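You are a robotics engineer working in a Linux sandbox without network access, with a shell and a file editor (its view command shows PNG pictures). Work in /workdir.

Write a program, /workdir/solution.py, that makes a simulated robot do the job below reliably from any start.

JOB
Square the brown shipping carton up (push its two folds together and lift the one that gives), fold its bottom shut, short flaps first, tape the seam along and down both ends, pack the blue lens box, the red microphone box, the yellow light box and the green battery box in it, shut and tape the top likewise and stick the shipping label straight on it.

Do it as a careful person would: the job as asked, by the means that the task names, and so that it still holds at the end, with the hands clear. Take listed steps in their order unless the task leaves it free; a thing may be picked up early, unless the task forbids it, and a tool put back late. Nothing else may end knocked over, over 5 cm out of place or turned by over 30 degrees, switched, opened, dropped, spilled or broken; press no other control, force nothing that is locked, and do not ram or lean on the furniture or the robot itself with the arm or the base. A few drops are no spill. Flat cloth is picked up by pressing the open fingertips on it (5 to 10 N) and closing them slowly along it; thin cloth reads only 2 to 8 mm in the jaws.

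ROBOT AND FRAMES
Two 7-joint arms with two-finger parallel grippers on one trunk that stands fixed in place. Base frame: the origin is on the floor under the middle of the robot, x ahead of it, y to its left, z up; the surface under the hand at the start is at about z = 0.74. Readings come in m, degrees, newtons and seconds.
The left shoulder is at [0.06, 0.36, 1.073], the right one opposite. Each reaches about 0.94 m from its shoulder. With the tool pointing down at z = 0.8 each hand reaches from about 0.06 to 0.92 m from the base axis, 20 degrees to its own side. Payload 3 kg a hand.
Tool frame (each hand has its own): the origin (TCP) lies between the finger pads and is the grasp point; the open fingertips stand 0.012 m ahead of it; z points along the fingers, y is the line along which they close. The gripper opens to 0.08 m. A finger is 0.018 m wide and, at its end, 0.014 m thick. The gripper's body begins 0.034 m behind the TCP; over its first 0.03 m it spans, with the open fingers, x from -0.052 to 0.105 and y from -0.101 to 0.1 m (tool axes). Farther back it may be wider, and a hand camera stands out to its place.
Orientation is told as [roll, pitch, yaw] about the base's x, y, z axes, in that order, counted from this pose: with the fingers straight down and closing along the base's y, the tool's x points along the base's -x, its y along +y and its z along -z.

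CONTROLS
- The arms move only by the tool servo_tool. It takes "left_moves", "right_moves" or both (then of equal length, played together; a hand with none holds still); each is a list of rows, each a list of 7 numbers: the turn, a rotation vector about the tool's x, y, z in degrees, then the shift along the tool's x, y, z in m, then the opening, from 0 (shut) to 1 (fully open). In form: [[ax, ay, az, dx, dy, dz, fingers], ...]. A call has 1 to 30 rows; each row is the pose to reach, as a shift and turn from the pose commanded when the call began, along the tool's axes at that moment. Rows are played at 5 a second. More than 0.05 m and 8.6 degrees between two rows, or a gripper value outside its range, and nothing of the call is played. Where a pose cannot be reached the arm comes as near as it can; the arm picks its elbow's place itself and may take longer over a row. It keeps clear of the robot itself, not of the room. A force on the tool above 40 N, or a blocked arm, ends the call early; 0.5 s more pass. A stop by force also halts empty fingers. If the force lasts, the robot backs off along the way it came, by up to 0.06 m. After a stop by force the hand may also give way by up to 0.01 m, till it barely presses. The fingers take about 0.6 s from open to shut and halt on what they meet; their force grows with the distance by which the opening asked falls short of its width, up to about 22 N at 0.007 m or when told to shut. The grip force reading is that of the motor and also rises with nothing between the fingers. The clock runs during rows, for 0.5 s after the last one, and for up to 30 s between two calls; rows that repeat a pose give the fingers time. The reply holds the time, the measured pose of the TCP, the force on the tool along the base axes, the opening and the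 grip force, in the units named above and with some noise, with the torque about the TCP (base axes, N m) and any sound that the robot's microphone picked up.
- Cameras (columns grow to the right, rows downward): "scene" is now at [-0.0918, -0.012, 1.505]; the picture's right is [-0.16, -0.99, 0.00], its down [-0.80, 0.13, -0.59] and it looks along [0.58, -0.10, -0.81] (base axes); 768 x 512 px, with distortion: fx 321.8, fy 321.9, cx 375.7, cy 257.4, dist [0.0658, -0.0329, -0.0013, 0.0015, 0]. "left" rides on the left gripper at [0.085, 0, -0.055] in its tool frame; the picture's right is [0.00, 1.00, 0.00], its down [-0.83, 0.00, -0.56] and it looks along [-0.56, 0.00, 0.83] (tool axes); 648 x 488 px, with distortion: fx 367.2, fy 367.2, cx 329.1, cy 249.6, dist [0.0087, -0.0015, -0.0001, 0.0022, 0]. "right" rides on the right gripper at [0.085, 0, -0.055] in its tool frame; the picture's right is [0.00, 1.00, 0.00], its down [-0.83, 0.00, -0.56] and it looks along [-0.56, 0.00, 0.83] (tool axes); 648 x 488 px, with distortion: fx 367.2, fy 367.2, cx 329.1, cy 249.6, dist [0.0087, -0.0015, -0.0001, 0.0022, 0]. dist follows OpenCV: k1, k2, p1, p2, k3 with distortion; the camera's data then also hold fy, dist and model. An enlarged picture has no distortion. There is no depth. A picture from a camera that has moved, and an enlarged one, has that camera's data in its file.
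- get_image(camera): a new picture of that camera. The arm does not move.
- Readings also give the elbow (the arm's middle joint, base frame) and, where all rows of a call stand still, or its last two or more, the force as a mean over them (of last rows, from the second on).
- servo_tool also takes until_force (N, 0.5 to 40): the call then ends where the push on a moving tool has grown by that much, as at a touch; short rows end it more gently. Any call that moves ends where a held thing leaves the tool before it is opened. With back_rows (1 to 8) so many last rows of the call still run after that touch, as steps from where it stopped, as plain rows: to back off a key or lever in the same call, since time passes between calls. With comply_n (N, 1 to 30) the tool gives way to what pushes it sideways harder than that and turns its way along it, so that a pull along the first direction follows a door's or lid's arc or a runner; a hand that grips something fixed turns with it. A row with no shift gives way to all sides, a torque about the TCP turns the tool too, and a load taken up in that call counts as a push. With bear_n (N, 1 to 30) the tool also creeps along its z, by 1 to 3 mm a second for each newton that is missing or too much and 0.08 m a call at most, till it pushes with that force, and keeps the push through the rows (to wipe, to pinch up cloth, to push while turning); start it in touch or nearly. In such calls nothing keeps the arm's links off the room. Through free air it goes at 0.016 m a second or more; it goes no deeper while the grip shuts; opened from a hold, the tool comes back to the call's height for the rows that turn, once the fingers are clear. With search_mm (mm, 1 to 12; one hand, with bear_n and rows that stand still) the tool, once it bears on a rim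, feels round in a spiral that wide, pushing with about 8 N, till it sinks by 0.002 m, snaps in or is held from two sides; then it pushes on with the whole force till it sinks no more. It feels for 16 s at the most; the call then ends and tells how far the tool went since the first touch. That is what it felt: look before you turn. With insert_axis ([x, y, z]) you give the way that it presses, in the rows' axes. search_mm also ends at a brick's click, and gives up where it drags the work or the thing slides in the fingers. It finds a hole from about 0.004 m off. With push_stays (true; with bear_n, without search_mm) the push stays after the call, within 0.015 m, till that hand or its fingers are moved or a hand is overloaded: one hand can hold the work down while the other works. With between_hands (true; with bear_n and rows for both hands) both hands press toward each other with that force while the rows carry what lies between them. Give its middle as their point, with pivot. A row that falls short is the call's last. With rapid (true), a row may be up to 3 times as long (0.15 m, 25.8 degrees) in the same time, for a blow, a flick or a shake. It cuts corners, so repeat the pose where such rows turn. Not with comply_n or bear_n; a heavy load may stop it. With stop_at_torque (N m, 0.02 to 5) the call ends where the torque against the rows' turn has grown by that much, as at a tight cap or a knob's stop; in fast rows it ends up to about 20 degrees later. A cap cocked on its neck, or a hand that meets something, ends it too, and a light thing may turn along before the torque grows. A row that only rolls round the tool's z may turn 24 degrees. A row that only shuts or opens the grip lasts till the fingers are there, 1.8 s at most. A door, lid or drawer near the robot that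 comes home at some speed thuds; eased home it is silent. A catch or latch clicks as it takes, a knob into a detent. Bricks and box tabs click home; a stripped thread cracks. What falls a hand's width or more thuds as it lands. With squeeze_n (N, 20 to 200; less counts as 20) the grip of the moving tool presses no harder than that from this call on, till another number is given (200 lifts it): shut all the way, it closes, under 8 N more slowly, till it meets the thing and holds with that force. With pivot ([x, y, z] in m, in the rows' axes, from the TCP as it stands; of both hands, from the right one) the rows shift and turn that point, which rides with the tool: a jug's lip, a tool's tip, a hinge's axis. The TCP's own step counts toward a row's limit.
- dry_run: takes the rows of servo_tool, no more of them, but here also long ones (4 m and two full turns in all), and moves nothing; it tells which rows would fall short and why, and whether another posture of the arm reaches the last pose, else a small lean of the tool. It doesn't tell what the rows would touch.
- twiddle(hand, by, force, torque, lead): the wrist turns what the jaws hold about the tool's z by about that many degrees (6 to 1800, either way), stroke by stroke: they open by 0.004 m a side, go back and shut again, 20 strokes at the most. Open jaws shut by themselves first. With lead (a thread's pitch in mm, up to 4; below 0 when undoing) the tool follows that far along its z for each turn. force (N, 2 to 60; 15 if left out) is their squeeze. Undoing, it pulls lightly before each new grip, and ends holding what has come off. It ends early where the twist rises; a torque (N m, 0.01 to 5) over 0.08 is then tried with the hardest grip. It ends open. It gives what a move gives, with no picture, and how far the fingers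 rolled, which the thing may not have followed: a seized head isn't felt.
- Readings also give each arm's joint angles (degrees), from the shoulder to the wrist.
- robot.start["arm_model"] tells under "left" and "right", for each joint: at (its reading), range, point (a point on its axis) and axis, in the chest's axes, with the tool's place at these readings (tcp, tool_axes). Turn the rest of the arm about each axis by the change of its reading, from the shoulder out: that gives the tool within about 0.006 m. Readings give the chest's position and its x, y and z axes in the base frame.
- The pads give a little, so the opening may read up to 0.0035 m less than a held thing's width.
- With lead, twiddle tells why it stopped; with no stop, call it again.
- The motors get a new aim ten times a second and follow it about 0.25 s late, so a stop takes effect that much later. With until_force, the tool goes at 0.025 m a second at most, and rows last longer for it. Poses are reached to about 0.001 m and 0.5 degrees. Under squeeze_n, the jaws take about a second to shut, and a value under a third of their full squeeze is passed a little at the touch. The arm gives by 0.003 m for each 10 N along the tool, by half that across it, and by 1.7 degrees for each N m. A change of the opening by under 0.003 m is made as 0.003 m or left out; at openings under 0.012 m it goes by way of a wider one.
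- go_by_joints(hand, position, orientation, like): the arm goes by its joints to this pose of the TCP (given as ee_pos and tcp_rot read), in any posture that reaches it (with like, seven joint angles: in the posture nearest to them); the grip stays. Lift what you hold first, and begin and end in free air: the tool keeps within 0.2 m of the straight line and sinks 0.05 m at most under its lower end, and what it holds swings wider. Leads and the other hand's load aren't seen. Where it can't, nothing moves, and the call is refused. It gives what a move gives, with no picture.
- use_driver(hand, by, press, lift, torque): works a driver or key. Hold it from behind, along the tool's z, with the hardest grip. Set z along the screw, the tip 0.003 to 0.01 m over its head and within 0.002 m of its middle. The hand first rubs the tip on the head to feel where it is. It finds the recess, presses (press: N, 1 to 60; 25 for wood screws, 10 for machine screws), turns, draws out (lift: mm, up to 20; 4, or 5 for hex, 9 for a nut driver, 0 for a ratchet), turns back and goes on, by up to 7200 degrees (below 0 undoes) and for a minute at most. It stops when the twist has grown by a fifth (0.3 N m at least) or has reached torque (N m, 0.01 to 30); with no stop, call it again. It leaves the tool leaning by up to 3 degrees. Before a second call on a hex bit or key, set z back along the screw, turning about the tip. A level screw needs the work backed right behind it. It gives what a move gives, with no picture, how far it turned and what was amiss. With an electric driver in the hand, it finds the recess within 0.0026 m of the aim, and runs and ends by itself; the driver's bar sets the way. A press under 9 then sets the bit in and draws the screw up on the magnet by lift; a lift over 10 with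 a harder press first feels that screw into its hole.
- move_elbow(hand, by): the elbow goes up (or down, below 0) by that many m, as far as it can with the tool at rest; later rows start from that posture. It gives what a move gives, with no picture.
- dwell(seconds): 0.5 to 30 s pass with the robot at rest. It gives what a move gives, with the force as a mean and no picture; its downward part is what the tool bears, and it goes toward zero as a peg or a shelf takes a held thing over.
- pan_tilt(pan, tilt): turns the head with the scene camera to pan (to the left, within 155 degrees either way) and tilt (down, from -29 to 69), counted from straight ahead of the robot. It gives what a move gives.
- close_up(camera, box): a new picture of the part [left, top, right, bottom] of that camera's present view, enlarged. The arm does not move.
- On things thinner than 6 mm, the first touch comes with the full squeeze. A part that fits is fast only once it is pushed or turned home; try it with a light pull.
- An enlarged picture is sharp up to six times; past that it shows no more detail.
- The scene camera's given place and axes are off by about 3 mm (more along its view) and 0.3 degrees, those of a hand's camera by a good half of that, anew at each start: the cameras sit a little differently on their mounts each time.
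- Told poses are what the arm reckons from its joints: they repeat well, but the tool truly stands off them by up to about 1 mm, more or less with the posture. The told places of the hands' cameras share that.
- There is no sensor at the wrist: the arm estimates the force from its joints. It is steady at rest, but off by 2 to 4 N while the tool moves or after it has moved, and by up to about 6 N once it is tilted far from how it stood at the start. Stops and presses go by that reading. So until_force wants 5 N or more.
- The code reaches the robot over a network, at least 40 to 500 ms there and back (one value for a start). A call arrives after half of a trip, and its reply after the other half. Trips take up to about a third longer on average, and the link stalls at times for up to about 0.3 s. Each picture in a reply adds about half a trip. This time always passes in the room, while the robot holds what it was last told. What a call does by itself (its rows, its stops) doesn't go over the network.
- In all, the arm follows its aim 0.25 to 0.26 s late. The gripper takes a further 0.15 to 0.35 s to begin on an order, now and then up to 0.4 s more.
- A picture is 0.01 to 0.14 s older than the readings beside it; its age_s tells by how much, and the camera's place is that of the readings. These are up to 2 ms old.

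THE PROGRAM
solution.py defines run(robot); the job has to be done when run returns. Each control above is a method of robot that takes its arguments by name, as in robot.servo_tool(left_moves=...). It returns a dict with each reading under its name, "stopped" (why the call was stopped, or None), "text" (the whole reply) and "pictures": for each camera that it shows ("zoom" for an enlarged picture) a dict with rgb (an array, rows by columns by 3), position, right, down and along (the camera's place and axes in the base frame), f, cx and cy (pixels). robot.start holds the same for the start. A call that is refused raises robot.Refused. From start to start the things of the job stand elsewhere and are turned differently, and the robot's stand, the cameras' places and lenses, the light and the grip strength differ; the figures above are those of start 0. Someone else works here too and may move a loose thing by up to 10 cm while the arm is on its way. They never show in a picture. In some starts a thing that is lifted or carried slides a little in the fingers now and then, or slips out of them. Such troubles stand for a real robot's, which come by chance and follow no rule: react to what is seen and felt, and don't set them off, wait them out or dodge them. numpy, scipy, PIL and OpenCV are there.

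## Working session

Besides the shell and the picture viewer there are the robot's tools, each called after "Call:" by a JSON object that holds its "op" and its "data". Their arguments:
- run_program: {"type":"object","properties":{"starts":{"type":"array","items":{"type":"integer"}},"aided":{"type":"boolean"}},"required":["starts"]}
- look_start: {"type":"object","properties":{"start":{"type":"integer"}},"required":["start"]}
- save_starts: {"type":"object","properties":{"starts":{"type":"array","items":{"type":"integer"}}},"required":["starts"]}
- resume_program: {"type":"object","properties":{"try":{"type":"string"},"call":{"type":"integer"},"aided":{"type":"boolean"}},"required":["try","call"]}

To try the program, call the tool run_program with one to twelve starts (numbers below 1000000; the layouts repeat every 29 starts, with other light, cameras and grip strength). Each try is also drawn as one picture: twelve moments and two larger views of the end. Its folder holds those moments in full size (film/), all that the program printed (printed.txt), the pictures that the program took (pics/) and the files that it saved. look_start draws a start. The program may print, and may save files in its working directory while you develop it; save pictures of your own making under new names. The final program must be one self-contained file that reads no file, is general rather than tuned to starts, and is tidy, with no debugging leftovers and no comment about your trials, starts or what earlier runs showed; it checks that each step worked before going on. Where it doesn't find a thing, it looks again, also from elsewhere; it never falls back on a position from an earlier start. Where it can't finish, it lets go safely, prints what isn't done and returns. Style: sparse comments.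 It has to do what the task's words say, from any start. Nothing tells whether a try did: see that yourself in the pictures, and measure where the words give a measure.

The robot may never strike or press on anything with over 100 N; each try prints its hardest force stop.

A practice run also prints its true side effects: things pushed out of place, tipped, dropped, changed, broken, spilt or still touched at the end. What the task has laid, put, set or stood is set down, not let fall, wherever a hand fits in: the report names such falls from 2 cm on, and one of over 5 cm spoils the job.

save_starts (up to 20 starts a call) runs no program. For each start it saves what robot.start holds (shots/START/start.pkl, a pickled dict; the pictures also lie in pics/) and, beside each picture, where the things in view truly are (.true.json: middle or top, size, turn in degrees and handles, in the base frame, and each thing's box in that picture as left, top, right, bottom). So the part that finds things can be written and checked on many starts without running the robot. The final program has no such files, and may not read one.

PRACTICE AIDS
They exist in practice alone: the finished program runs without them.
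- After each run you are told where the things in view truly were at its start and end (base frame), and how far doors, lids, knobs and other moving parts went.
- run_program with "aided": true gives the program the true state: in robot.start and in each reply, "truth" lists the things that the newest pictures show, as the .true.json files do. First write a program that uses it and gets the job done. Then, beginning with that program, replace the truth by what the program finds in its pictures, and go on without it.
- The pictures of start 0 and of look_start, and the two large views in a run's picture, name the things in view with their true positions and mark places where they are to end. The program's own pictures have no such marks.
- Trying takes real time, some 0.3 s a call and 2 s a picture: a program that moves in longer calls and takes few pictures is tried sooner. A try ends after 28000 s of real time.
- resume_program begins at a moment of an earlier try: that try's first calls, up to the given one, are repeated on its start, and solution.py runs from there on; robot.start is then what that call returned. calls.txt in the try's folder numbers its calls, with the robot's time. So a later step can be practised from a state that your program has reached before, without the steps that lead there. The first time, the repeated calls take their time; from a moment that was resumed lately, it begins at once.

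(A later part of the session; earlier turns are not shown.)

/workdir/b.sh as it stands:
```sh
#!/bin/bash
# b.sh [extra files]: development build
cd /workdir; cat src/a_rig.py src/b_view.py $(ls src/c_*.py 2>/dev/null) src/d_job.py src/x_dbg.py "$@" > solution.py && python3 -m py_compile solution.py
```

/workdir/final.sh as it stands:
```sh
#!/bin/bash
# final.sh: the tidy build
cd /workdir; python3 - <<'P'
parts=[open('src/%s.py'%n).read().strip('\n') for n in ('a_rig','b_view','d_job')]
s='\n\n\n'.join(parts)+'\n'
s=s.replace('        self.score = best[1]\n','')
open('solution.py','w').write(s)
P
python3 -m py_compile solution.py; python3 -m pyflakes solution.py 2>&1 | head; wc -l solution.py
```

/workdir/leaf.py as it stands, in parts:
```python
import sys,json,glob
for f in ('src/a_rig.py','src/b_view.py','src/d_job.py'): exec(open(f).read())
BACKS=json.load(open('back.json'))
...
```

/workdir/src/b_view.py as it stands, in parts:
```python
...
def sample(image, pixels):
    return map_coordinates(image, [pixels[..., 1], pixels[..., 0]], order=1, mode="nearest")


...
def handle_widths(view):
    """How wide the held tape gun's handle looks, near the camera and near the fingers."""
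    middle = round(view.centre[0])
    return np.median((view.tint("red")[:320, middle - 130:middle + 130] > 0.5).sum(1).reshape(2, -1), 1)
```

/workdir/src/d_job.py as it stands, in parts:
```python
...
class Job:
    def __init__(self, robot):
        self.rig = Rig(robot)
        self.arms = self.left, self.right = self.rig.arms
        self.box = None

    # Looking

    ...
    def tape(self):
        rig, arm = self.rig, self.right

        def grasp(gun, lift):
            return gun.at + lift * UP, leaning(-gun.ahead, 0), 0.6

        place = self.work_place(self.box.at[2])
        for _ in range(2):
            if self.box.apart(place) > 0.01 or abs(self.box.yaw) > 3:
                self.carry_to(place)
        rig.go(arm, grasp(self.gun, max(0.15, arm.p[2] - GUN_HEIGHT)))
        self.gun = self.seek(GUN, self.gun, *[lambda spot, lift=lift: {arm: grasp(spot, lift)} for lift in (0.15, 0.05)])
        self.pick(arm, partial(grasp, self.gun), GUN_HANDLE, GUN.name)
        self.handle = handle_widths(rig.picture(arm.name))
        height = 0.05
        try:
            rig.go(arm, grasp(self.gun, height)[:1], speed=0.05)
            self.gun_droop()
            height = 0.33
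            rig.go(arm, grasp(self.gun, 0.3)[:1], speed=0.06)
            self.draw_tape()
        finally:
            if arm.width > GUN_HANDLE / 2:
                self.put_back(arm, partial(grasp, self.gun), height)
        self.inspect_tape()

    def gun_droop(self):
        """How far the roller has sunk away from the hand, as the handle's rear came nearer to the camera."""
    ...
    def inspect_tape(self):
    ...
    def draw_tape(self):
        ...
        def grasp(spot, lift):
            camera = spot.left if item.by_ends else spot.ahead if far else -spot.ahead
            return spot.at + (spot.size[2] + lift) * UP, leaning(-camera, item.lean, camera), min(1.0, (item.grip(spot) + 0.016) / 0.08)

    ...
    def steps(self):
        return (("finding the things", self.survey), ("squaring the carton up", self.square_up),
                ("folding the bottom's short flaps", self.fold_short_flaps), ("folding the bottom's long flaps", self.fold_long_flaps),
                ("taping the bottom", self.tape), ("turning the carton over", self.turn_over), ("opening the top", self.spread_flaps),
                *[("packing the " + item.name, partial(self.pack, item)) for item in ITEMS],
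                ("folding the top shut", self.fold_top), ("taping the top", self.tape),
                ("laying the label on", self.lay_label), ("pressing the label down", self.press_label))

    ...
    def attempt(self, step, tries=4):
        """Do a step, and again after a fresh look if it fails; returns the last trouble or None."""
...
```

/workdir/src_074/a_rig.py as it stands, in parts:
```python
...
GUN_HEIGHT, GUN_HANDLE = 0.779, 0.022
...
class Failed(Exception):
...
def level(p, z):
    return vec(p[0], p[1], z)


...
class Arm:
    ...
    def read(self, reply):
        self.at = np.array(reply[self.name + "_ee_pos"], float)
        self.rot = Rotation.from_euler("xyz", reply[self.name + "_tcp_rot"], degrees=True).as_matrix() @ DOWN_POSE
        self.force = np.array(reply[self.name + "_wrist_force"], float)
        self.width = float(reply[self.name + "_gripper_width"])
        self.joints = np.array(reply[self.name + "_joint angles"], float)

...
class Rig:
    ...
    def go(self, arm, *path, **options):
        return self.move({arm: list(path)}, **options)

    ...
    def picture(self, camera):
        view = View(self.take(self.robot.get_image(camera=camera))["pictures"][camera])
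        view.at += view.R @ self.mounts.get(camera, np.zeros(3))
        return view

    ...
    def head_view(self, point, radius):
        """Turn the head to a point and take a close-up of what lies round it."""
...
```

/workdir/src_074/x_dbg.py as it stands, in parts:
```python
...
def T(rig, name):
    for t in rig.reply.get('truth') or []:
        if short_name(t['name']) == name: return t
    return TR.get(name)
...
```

Call:
{"op": "resume_program", "data": {"try": "080_start323", "call": 75, "aided": true}}

```text
start 323: the program ran to its end; ended at 149 s after 1 calls; force stops 0; side effects: none; picture: runs/082_start323/film.png
truly, at the start (base frame, m): brown shipping carton middle [0.462, 0.079, 0.742], turned -87.0 degrees; blue lens box middle [0.516, 0.378, 0.766], turned -86.0 degrees; brown shipping carton inside top [0.417, 0.077, 0.823], turned -87.0 degrees; red microphone box middle [0.49, 0.29, 0.76], turned -2.0 degrees; yellow light box middle [0.383, 0.38, 0.759], turned 3.0 degrees; green battery box middle [0.366, 0.29, 0.758], turned -5.0 degrees; shipping label middle [0.505, -0.406, 0.825], turned -90.0 degrees; brown shipping carton back wall middle [0.47, -0.08, 0.751], turned to 178.0 degrees (shut 90.0, open 0.0); brown shipping carton back top flap middle [0.561, -0.076, 0.751], turned to 0.0 degrees (shut 90.0, open 0.0); brown shipping carton back bottom flap middle [0.379, -0.085, 0.751], turned to 0.0 degrees (shut 90.0, open 0.0); shallow goods tray middle [0.438, 0.336, 0.747], turned -90.0 degrees; brown shipping carton left wall middle [0.46, 0.11, 0.748], turned to 2.0 degrees (shut 90.0, open 0.0); brown shipping carton front top flap middle [0.553, 0.084, 0.742], turned to 0.0 degrees (shut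 90.0, open 0.0); brown shipping carton left top flap middle [0.548, 0.114, 0.748], turned to 0.0 degrees (shut 90.0, open 0.0); brown shipping carton front bottom flap middle [0.371, 0.075, 0.742], turned to 0.0 degrees (shut 90.0, open 0.0); red tape gun middle [0.445, -0.282, 0.779], turned 0.0 degrees
truly, at the end (base frame, m): brown shipping carton middle [0.5, 0.143, 0.871], turned 180.0 degrees; blue lens box middle [0.516, 0.378, 0.766], turned -86.0 degrees; brown shipping carton inside top [0.5, 0.062, 0.916], turned 180.0 degrees; red microphone box middle [0.49, 0.29, 0.76], turned -2.0 degrees; yellow light box middle [0.383, 0.38, 0.759], turned 3.0 degrees; green battery box middle [0.366, 0.29, 0.758], turned -5.0 degrees; shipping label middle [0.505, -0.406, 0.825], turned -90.0 degrees; red tape gun middle [0.445, -0.282, 0.779], turned -1.0 degrees; packing tool board middle [0.445, -0.344, 0.745], turned -90.0 degrees; label feeder middle [0.531, -0.407, 0.787], turned -90.0 degrees; brown shipping carton front bottom flap middle [0.5, 0.115, 0.951], turned to 43.8 degrees (shut 90.0, open 0.0); brown shipping carton left bottom flap middle [0.568, 0.063, 0.915], turned to 94.0 degrees (shut 90.0, open 0.0); brown shipping carton right bottom flap middle [0.425, 0.06, 0.916], turned to 92.8 degrees (shut 90.0, open 0.0); brown shipping carton back bottom flap middle [0.493, 0.008, 0.951], turned to 44.4 degrees (shut 90.0, open 0.0); brown shipping carton back wall middle [0.493, -0.02, 0.871], turned to 92.4 degrees (shut 90.0, open 0.0); brown shipping carton back top flap middle [0.493, -0.019, 0.78], turned to 1.3 degrees (shut 90.0, open 0.0)
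truly, parts that move: brown shipping carton back wall turns from 90 (shut) to 0 (open) degrees: 178 at the start, 45 to 178 on the way, 92.4 at the end; brown shipping carton back top flap turns from 90 (shut) to 0 (open) degrees: 0 at the start, 0 to 2.1 on the way, 1.3 at the end; brown shipping carton back bottom flap turns from 90 (shut) to 0 (open) degrees: 0 at the start, 0 to 87.5 on the way, 44.4 at the end; brown shipping carton left wall turns from 90 (shut) to 0 (open) degrees: 2 at the start, 2 to 135 on the way, 87.6 at the end; brown shipping carton front top flap turns from 90 (shut) to 0 (open) degrees: 0 at the start, -0.4 to 0.2 on the way, -0.4 at the end; brown shipping carton left top flap turns from 90 (shut) to 0 (open) degrees: 0 at the start, 0 to 0 on the way, 0 at the end; brown shipping carton front bottom flap turns from 90 (shut) to 0 (open) degrees: 0 at the start, 0 to 86.7 on the way, 43.8 at the end; brown shipping carton left bottom flap turns from 90 (shut) to 0 (open) degrees: 0 at the start, 0 to 172 on the way, 94 at the end
{'right_ee_pos': [0.4172, -0.2996, 0.827], 'right_tcp_rot': [0.0, -0.1, -0.2], 'right_wrist_force': [-1.4, -1.1, -0.3], 'right_ft_torque': [-0.07, -0.13, -0.04], 'right_gripper_width': 0.0, 'right_gripper_force': 26.5, 'right_joint angles': [8.2, 2.7, 1.3, 162.7, -0.2, 14.5, 10.0], 'right_elbow': [0.1561, -0.3441, 1.3851]} stopped in row 5 (right hand): the held thing left the tool; the commanded pose is now the measured one
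1
left_ee_pos: [0.4962, 0.2517, 1.1123]
left_tcp_rot: [-0.1, -20.0, -90.0]
left_wrist_force: [0.5, 0.2, -2.8]
left_ft_torque: [-0.34, 0.09, 0.15]
left_gripper_width: 0.08
left_gripper_force: 0.1
left_joint angles: [7.6, -20.1, -0.7, 135.4, 21.9, 64.0, -92.7]
left_elbow: [0.029, 0.365, 1.3981]
right_ee_pos: [0.4172, -0.2996, 0.827]
right_tcp_rot: [0.0, -0.1, -0.2]
right_wrist_force: [-1.4, -1.1, -0.3]
right_ft_torque: [-0.07, -0.13, -0.04]
right_gripper_width: 0.0
right_gripper_force: 26.5
right_joint angles: [8.2, 2.7, 1.3, 162.7, -0.2, 14.5, 10.0]
right_elbow: [0.1561, -0.3441, 1.3851]
right joints allow a turn about the tool's z of: [110.0, -220.0]
chest position: [0.0001, -0.0, 1.0729]
chest axes: [[1.0, 0.0, -0.0001], [0.0, 1.0, 0.0], [0.0001, 0.0, 1.0]]
head pan, tilt: [0.0, 49.8]
stopped in row 5 (right hand): the held thing left the tool; the commanded pose is now the measured one
[('red tape gun', [0.445, -0.282, 0.779], -1.0, 0)]
```

Call:
{"op": "resume_program", "data": {"try": "080_start322", "call": 259, "aided": true}}

```text
start 322: the program ran to its end; ended at 471 s after 1 calls; force stops 0; side effects: none; picture: runs/083_start322/film.png
truly, at the start (base frame, m): brown shipping carton middle [0.591, 0.013, 0.742], turned -89.0 degrees; blue lens box middle [0.676, 0.331, 0.766], turned -86.0 degrees; brown shipping carton inside top [0.547, 0.012, 0.823], turned -89.0 degrees; red microphone box middle [0.649, 0.243, 0.76], turned -2.0 degrees; yellow light box middle [0.543, 0.334, 0.759], turned 3.0 degrees; green battery box middle [0.525, 0.244, 0.758], turned -5.0 degrees; shipping label middle [0.662, -0.453, 0.825], turned -90.0 degrees; shallow goods tray middle [0.597, 0.29, 0.747], turned -90.0 degrees; brown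 shipping carton back bottom flap middle [0.502, -0.148, 0.751], turned to 0.0 degrees (shut 90.0, open 0.0); brown shipping carton back wall middle [0.593, -0.147, 0.751], turned to 178.0 degrees (shut 90.0, open 0.0); brown shipping carton back top flap middle [0.684, -0.146, 0.751], turned to 0.0 degrees (shut 90.0, open 0.0); brown shipping carton front bottom flap middle [0.5, 0.012, 0.742], turned to 0.0 degrees (shut 90.0, open 0.0); brown shipping carton left bottom flap middle [0.504, 0.042, 0.748], turned to 0.0 degrees (shut 90.0, open 0.0); brown shipping carton left wall middle [0.591, 0.043, 0.748], turned to 2.0 degrees (shut 90.0, open 0.0); red tape gun middle [0.602, -0.328, 0.779], turned 0.0 degrees; brown shipping carton front top flap middle [0.683, 0.014, 0.742], turned to 0.0 degrees (shut 90.0, open 0.0)
truly, at the end (base frame, m): brown shipping carton middle [0.55, 0.122, 0.792], turned 0.0 degrees; blue lens box middle [0.479, 0.052, 0.769], turned 177.0 degrees; brown shipping carton inside top [0.55, 0.04, 0.748], turned 0.0 degrees; red microphone box middle [0.556, 0.039, 0.76], turned -89.0 degrees; yellow light box middle [0.555, 0.072, 0.791], turned -90.0 degrees; green battery box middle [0.553, 0.001, 0.789], turned 1.0 degrees; shipping label middle [0.662, -0.453, 0.825], turned -90.0 degrees; red tape gun middle [0.547, -0.33, 0.779], turned 10.0 degrees; packing tool board middle [0.602, -0.39, 0.745], turned -90.0 degrees; label feeder middle [0.688, -0.453, 0.787], turned -90.0 degrees; brown shipping carton front top flap middle [0.55, 0.095, 0.873], turned to 41.5 degrees (shut 90.0, open 0.0); brown shipping carton left top flap middle [0.48, 0.04, 0.841], turned to 87.5 degrees (shut 90.0, open 0.0); brown shipping carton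 right top flap middle [0.623, 0.039, 0.841], turned to 87.5 degrees (shut 90.0, open 0.0); brown shipping carton back top flap middle [0.553, -0.015, 0.873], turned to 42.2 degrees (shut 90.0, open 0.0); shallow goods tray middle [0.597, 0.29, 0.747], turned -90.0 degrees; brown shipping carton left wall middle [0.44, 0.04, 0.792], turned to 88.9 degrees (shut 90.0, open 0.0)
truly, parts that move: brown shipping carton back bottom flap turns from 90 (shut) to 0 (open) degrees: 0 at the start, 0 to 90.3 on the way, 90 at the end; brown shipping carton back wall turns from 90 (shut) to 0 (open) degrees: 178 at the start, 45 to 178 on the way, 91.1 at the end; brown shipping carton back top flap turns from 90 (shut) to 0 (open) degrees: 0 at the start, -83.1 to 86.7 on the way, 42.2 at the end; brown shipping carton front bottom flap turns from 90 (shut) to 0 (open) degrees: 0 at the start, 0 to 90.3 on the way, 90.1 at the end; brown shipping carton left bottom flap turns from 90 (shut) to 0 (open) degrees: 0 at the start, 0 to 172 on the way, 89.8 at the end; brown shipping carton left wall turns from 90 (shut) to 0 (open) degrees: 2 at the start, 2 to 135 on the way, 88.9 at the end; brown shipping carton front top flap turns from 90 (shut) to 0 (open) degrees: 0 at the start, -82.9 to 85.9 on the way, 41.5 at the end; brown shipping carton left top flap turns from 90 (shut) to 0 (open) degrees: 0 at the start, 0 to 109.8 on the way, 87.5 at the end
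{'right_ee_pos': [0.5767, -0.3467, 0.9163], 'right_tcp_rot': [-0.2, -0.1, -0.4], 'right_wrist_force': [1.8, -1.1, -1.5], 'right_ft_torque': [0.28, 0.24, -0.03], 'right_gripper_width': 0.0, 'right_gripper_force': 18.3, 'right_joint angles': [-1.2, 8.1, 2.7, 133.7, -0.9, 38.1, 2.6], 'right_elbow': [0.1859, -0.3589, 1.374]} stopped in row 8 (right hand): the held thing left the tool; the commanded pose is now the measured one
ft_ee_pos: [0.5503, 0.2297, 1.0328]
left_tcp_rot: [-0.1, -19.9, -90.0]
left_wrist_force: [-2.6, 1.5, -0.6]
left_ft_torque: [0.15, -0.03, 0.16]
left_gripper_width: 0.0798
left_gripper_force: 0.1
left_joint angles: [12.3, -5.4, -2.7, 132.4, 24.8, 52.4, -95.5]
left_elbow: [0.1121, 0.3531, 1.395]
right_ee_pos: [0.5767, -0.3467, 0.9163]
right_tcp_rot: [-0.2, -0.1, -0.4]
right_wrist_force: [1.8, -1.1, -1.5]
right_ft_torque: [0.28, 0.24, -0.03]
right_gripper_width: 0.0
right_gripper_force: 18.3
right_joint angles: [-1.2, 8.1, 2.7, 133.7, -0.9, 38.1, 2.6]
right_elbow: [0.1859, -0.3589, 1.374]
right joints allow a turn about the tool's z of: [120.0, -210.0]
chest position: [-0.0, -0.0001, 1.0729]
chest axes: [[1.0, 0.0, 0.0001], [0.0, 1.0, 0.0], [-0.0001, 0.0, 1.0]]
head pan, tilt: [18.2, 44.1]
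stopped in row 8 (right hand): the held thing left the tool; the commanded pose is now the measured one
[('red tape gun', [0.547, -0.33, 0.779], 10.0, 0)]
```

```bash
cd /workdir; python3 - <<'E'
p='src/d_job.py'; s=open(p).read()
s=s.replace("""        self.box = None

    # Looking""","""        self.box = self.gun_place = None

    # Looking""")
s=s.replace("""        self.handle = handle_widths(rig.picture(arm.name))
        height = 0.05
""","""        self.gun_place = self.gun_place or self.gun  # It goes back here, even if it slips out and lands elsewhere.
        self.handle = handle_widths(rig.picture(arm.name))
        height = 0.05
""")
s=s.replace("""            rig.go(arm, grasp(self.gun, 0.3)[:1], speed=0.06)
            self.draw_tape()
""","""            rig.go(arm, grasp(self.gun, 0.3)[:1], speed=0.06)
            self.gun = self.gun_place
            self.draw_tape()
""")
s=s.replace("""        self.inspect_tape()

    def gun_droop""","""        self.gun_place = None
        self.inspect_tape()

    def gun_droop""")
open(p,'w').write(s)
E
diff <(cat src/a_rig.py >/dev/null; ./final.sh >/dev/null; cat solution.py) final_080.py; grep -n "class GunModel" -A62 src/b_view.py; grep -n "^class Model" -A75 src/b_view.py
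```

```text
663c663
<         self.box = self.gun_place = None
---
>         self.box = None
1008d1007
<         self.gun_place = self.gun_place or self.gun  # It goes back here, even if it slips out and lands elsewhere.
1016d1014
<             self.gun = self.gun_place
1021d1018
<         self.gun_place = None
237:class GunModel(Model):
238-    def blobs(self, view, guess, radius):
239-        """Each patch may be the handle or the hub."""
240-        offsets = [level(part.mean(0) - guess.at, 0) for part in self.shape(guess)]
241-        return [replace(spot, at=spot.at - offset) for spot in super().blobs(view, guess, radius) for offset in offsets]
242-
243-
244-class ItemModel(Model):
245-    def fit(self, views, guess):
246-        """As it lay before, or else rolled onto its side."""
247-        length, width, height = guess.size
248-        same = super().fit(views, guess)
249-        rolled = super().fit(views, replace(guess, size=(length, height, width))) if same[1] < 0.85 else same
250-        return rolled if rolled[1] > max(0.75, same[1] + 0.15) else same
251-
252-    def find(self, views, guess, radius=0.2):
253-        spot = super().find(views, guess, radius)
254-        return replace(spot, yaw=wrapped(spot.yaw, 90)) if spot and spot.size[0] == spot.size[1] else spot
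255-
256-
257-def item_model(item):
258-    return ItemModel(item.name, item.colour, item_shape, item.size[0] * item.size[1], 0.016)
259-
260-
261-FLAT = Model("flat carton", "card", flat_shape, 0.1)
262-CARTON = CartonModel("carton", "card", carton_shape, 0.06)
263-GUN = GunModel("tape gun", "red", gun_shape, 0.005, period=360)
264-LABEL = Model("label", "white", label_shape, 0.0087, 0.012)
265-
266-
267-def backstop(view, bench):
268-    """How far ahead the bench is free: the foot of the leaflet lies just under its lowest drawing."""
269-    ahead = np.arange(0.13, 0.36, 0.003)
270-    brown = (view.patch(view.tint("card") * (view.chroma > 0.29), grid(bench, ahead, np.arange(-0.2, 0.2, 0.003))[:, :, 0]) > 0.5).sum(1) > 2
271-    brown[:np.argmin(brown)] = False
272-    return ahead[np.argmax(brown)] - 0.025 if brown.any() else 0.3
273-
274-
275-def tape_cover(view, box, end):
276-    """How much of half the seam, and of the wall under its end, differs in colour from the card beside it."""
277-    def cover(ahead, up):
278-        seam, beside = (np.median([view.patch(view.ratios[..., i], grid(box, end * ahead, left, up)) for i in (0, 1)], 2)
279-                        for left in ((-0.014, -0.007, 0.007, 0.014), (-0.05, -0.04, 0.04, 0.05)))
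280-        return (np.linalg.norm(seam - beside, axis=0) > 0.04).mean()
281-
282-    return cover(np.arange(0, LENGTH / 2 - 0.005, 0.004), (0.002,)), cover(vec((LENGTH + CARD) / 2), -np.arange(0.012, 0.05, 0.004))
283-
284-
285-def is_packed(views, box, item):
286-    points = grid(box, np.arange(-0.1, 0.1, 0.003), np.arange(-0.07, 0.07, 0.003), (TABLE + item.place[2] + item.size[2] - box.at[2],))
287-    return max(view.patch(view.tint(item.colour), points).sum() for view in views) * 0.003 ** 2 > 0.2 * item.size[0] * item.size[1]
288-
289-
290-def handle_widths(view):
291-    """How wide the held tape gun's handle looks, near the camera and near the fingers."""
292-    middle = round(view.centre[0])
293-    return np.median((view.tint("red")[:320, middle - 130:middle + 130] > 0.5).sum(1).reshape(2, -1), 1)
165:class Model:
166-    """A thing's colour and convex parts; print narrower than gaps is taken for its colour."""
167-    name: str
168-    colour: str
169-    shape: object
170-    area: float
171-    gaps: float = 0.0
172-    period: float = 180.0
173-
174-    def tint(self, view, point):
175-        size = 2 * round(self.gaps * view.scale(point) / 2) + 1
176-        return cv2.morphologyEx(view.tint(self.colour).astype(np.float32), cv2.MORPH_CLOSE, np.ones((size, size), np.uint8))
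177-
178-    def edges(self, view, tint, spot, reach):
179-        """For points on the model's outline, where the colour ends, within reach pixels."""
180-        parts = self.shape(spot)
181-        weights, normals = view.outline(parts, max(3.0, 0.025 * math.sqrt(self.area) * view.scale(spot.at)))
182-        points = view.pixels(weights @ np.vstack(parts))
183-        offsets, half = np.linspace(-1.5 * reach, 1.5 * reach, 61), 10
184-        total = np.cumsum(sample(tint, points[:, None] + offsets[:, None] * normals[:, None]), 1)
185-        drop = (2 * total[:, half:-half] - total[:, :-2 * half] - total[:, 2 * half:]) / half
186-        offsets = offsets[half:-half] + reach / 40
187-        best = np.argmax(drop - 0.1 * np.abs(offsets) / reach, 1)
188-        found = (drop[np.arange(len(best)), best] > 0.45) & (np.abs(offsets[best]) < 0.95 * reach)
189-        return weights[found], normals[found], (points + offsets[best, None] * normals)[found], len(found)
190-
191-    def fit(self, views, guess):
192-        """The pose that lays the model's outline on the colour's edges, and the share of the outline that lies there."""
193-        tints, spot = [self.tint(view, guess.at) for view in views], guess
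194-        size = math.sqrt(self.area) * views[0].scale(guess.at)
195-        close = 1.5 + 0.01 * size
196-        for reach in np.geomspace(max(8.0, size / 4), 1.5 * close, 6):
197-            edges = [self.edges(view, tint, spot, reach) for view, tint in zip(views, tints)]
198-            if sum(len(e[0]) for e in edges) < 12:
199-                return guess, 0.0
200-
201-            def misses(change):
202-                corners = np.vstack(self.shape(guess.changed(change)))
203-                gaps = [((view.pixels(w @ corners) - p) * n).sum(1) for view, (w, n, p, _) in zip(views, edges)]
204-                return np.concatenate(gaps + [0.01 * reach * change])
205-
206-            change = least_squares(misses, spot.since(guess), loss="cauchy", f_scale=reach / 4, max_nfev=8).x
207-            spot = guess.changed(change)
208-        return spot, (np.abs(misses(change)[:-len(change)]) < close).sum() / sum(e[3] for e in edges)
209-
210-    def blobs(self, view, guess, radius):
211-        """Patches of the colour round a guess that have about the thing's size, the nearest first."""
212-        cell, span = 0.003, np.arange(-radius, radius, 0.003)
213-        points = grid(guess, span, span)[:, :, 0]
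214-        mask = view.patch(self.tint(view, guess.at), points) > 0.5
215-        _, _, stats, middles = cv2.connectedComponentsWithStats(mask.astype(np.uint8))
216-        spots = [replace(guess, at=points[round(row), round(column)]) for size, (column, row) in zip(stats[1:, 4], middles[1:])
217-                 if 0.4 < size * cell ** 2 / self.area < 4]
218-        return sorted(spots, key=guess.apart)
219-
220-    def find(self, views, guess, radius=0.2):
221-        """The thing at or round a guess, or None."""
222-        best = self.fit(views, guess)
223-        if best[1] < 0.8:
224-            for start, angle in product(self.blobs(views[0], guess, radius + math.sqrt(self.area))[:4], (0, 30, -30, 60, -60, 90)):
225-                best = max(best, self.fit(views, replace(start, yaw=start.yaw + angle)), key=lambda fit: fit[1] - fit[0].apart(guess) / 4)
226-                if best[1] >= 0.8:
227-                    break
228-        self.score = best[1]
229-        return replace(best[0], yaw=wrapped(best[0].yaw, self.period)) if best[1] >= 0.55 else None
230-
231-
232-class CartonModel(Model):
233-    def fit(self, views, guess):
234-        return super().fit(views, with_flaps(views, super().fit(views, guess)[0]))
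235-
236-
237-class GunModel(Model):
238-    def blobs(self, view, guess, radius):
239-        """Each patch may be the handle or the hub."""
240-        offsets = [level(part.mean(0) - guess.at, 0) for part in self.shape(guess)]
```

```bash
cd /workdir && cat > dev/gdrop.py <<'E'

import random
def run(robot):
    job = Job(robot); rig = job.rig
    for _, step in job.steps()[:4]:
        assert not job.attempt(step)
    plain = job.gun_droop
    drops = random.sample([0.08, 0.12, 0.16, 0.2, 0.26], 2)
    def droop():
        d = plain()
        if drops and job.right.p[2] < 0.85:
            h = drops.pop()
            rig.go(job.right, (level(job.right.p, GUN_HEIGHT + h),), speed=0.06)
            rig.go(job.right, (None, None, 0.29), hold=8, may_stop=True)
            rig.go(job.right, (None, None, 0.0), hold=4, may_stop=True)
            rig.picture('right')
            t = T(rig, 'red tape gun'); print('dropped from', h, t['centre'], t['yaw'], t['tilt'], 'width', job.right.width)
            raise Failed('dropped')
        return d
    job.gun_droop = droop
    print(job.attempt(job.tape))
    rig.head_view(job.gun.at, 0.3)
    t = T(rig, 'red tape gun'); print('end', t['centre'], t['yaw'], t['tilt'])
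    robot.pan_tilt(pan=150, tilt=-25); robot.get_image(camera='scene')
E
./b.sh dev/gdrop.py
```

```text
(no output)
```

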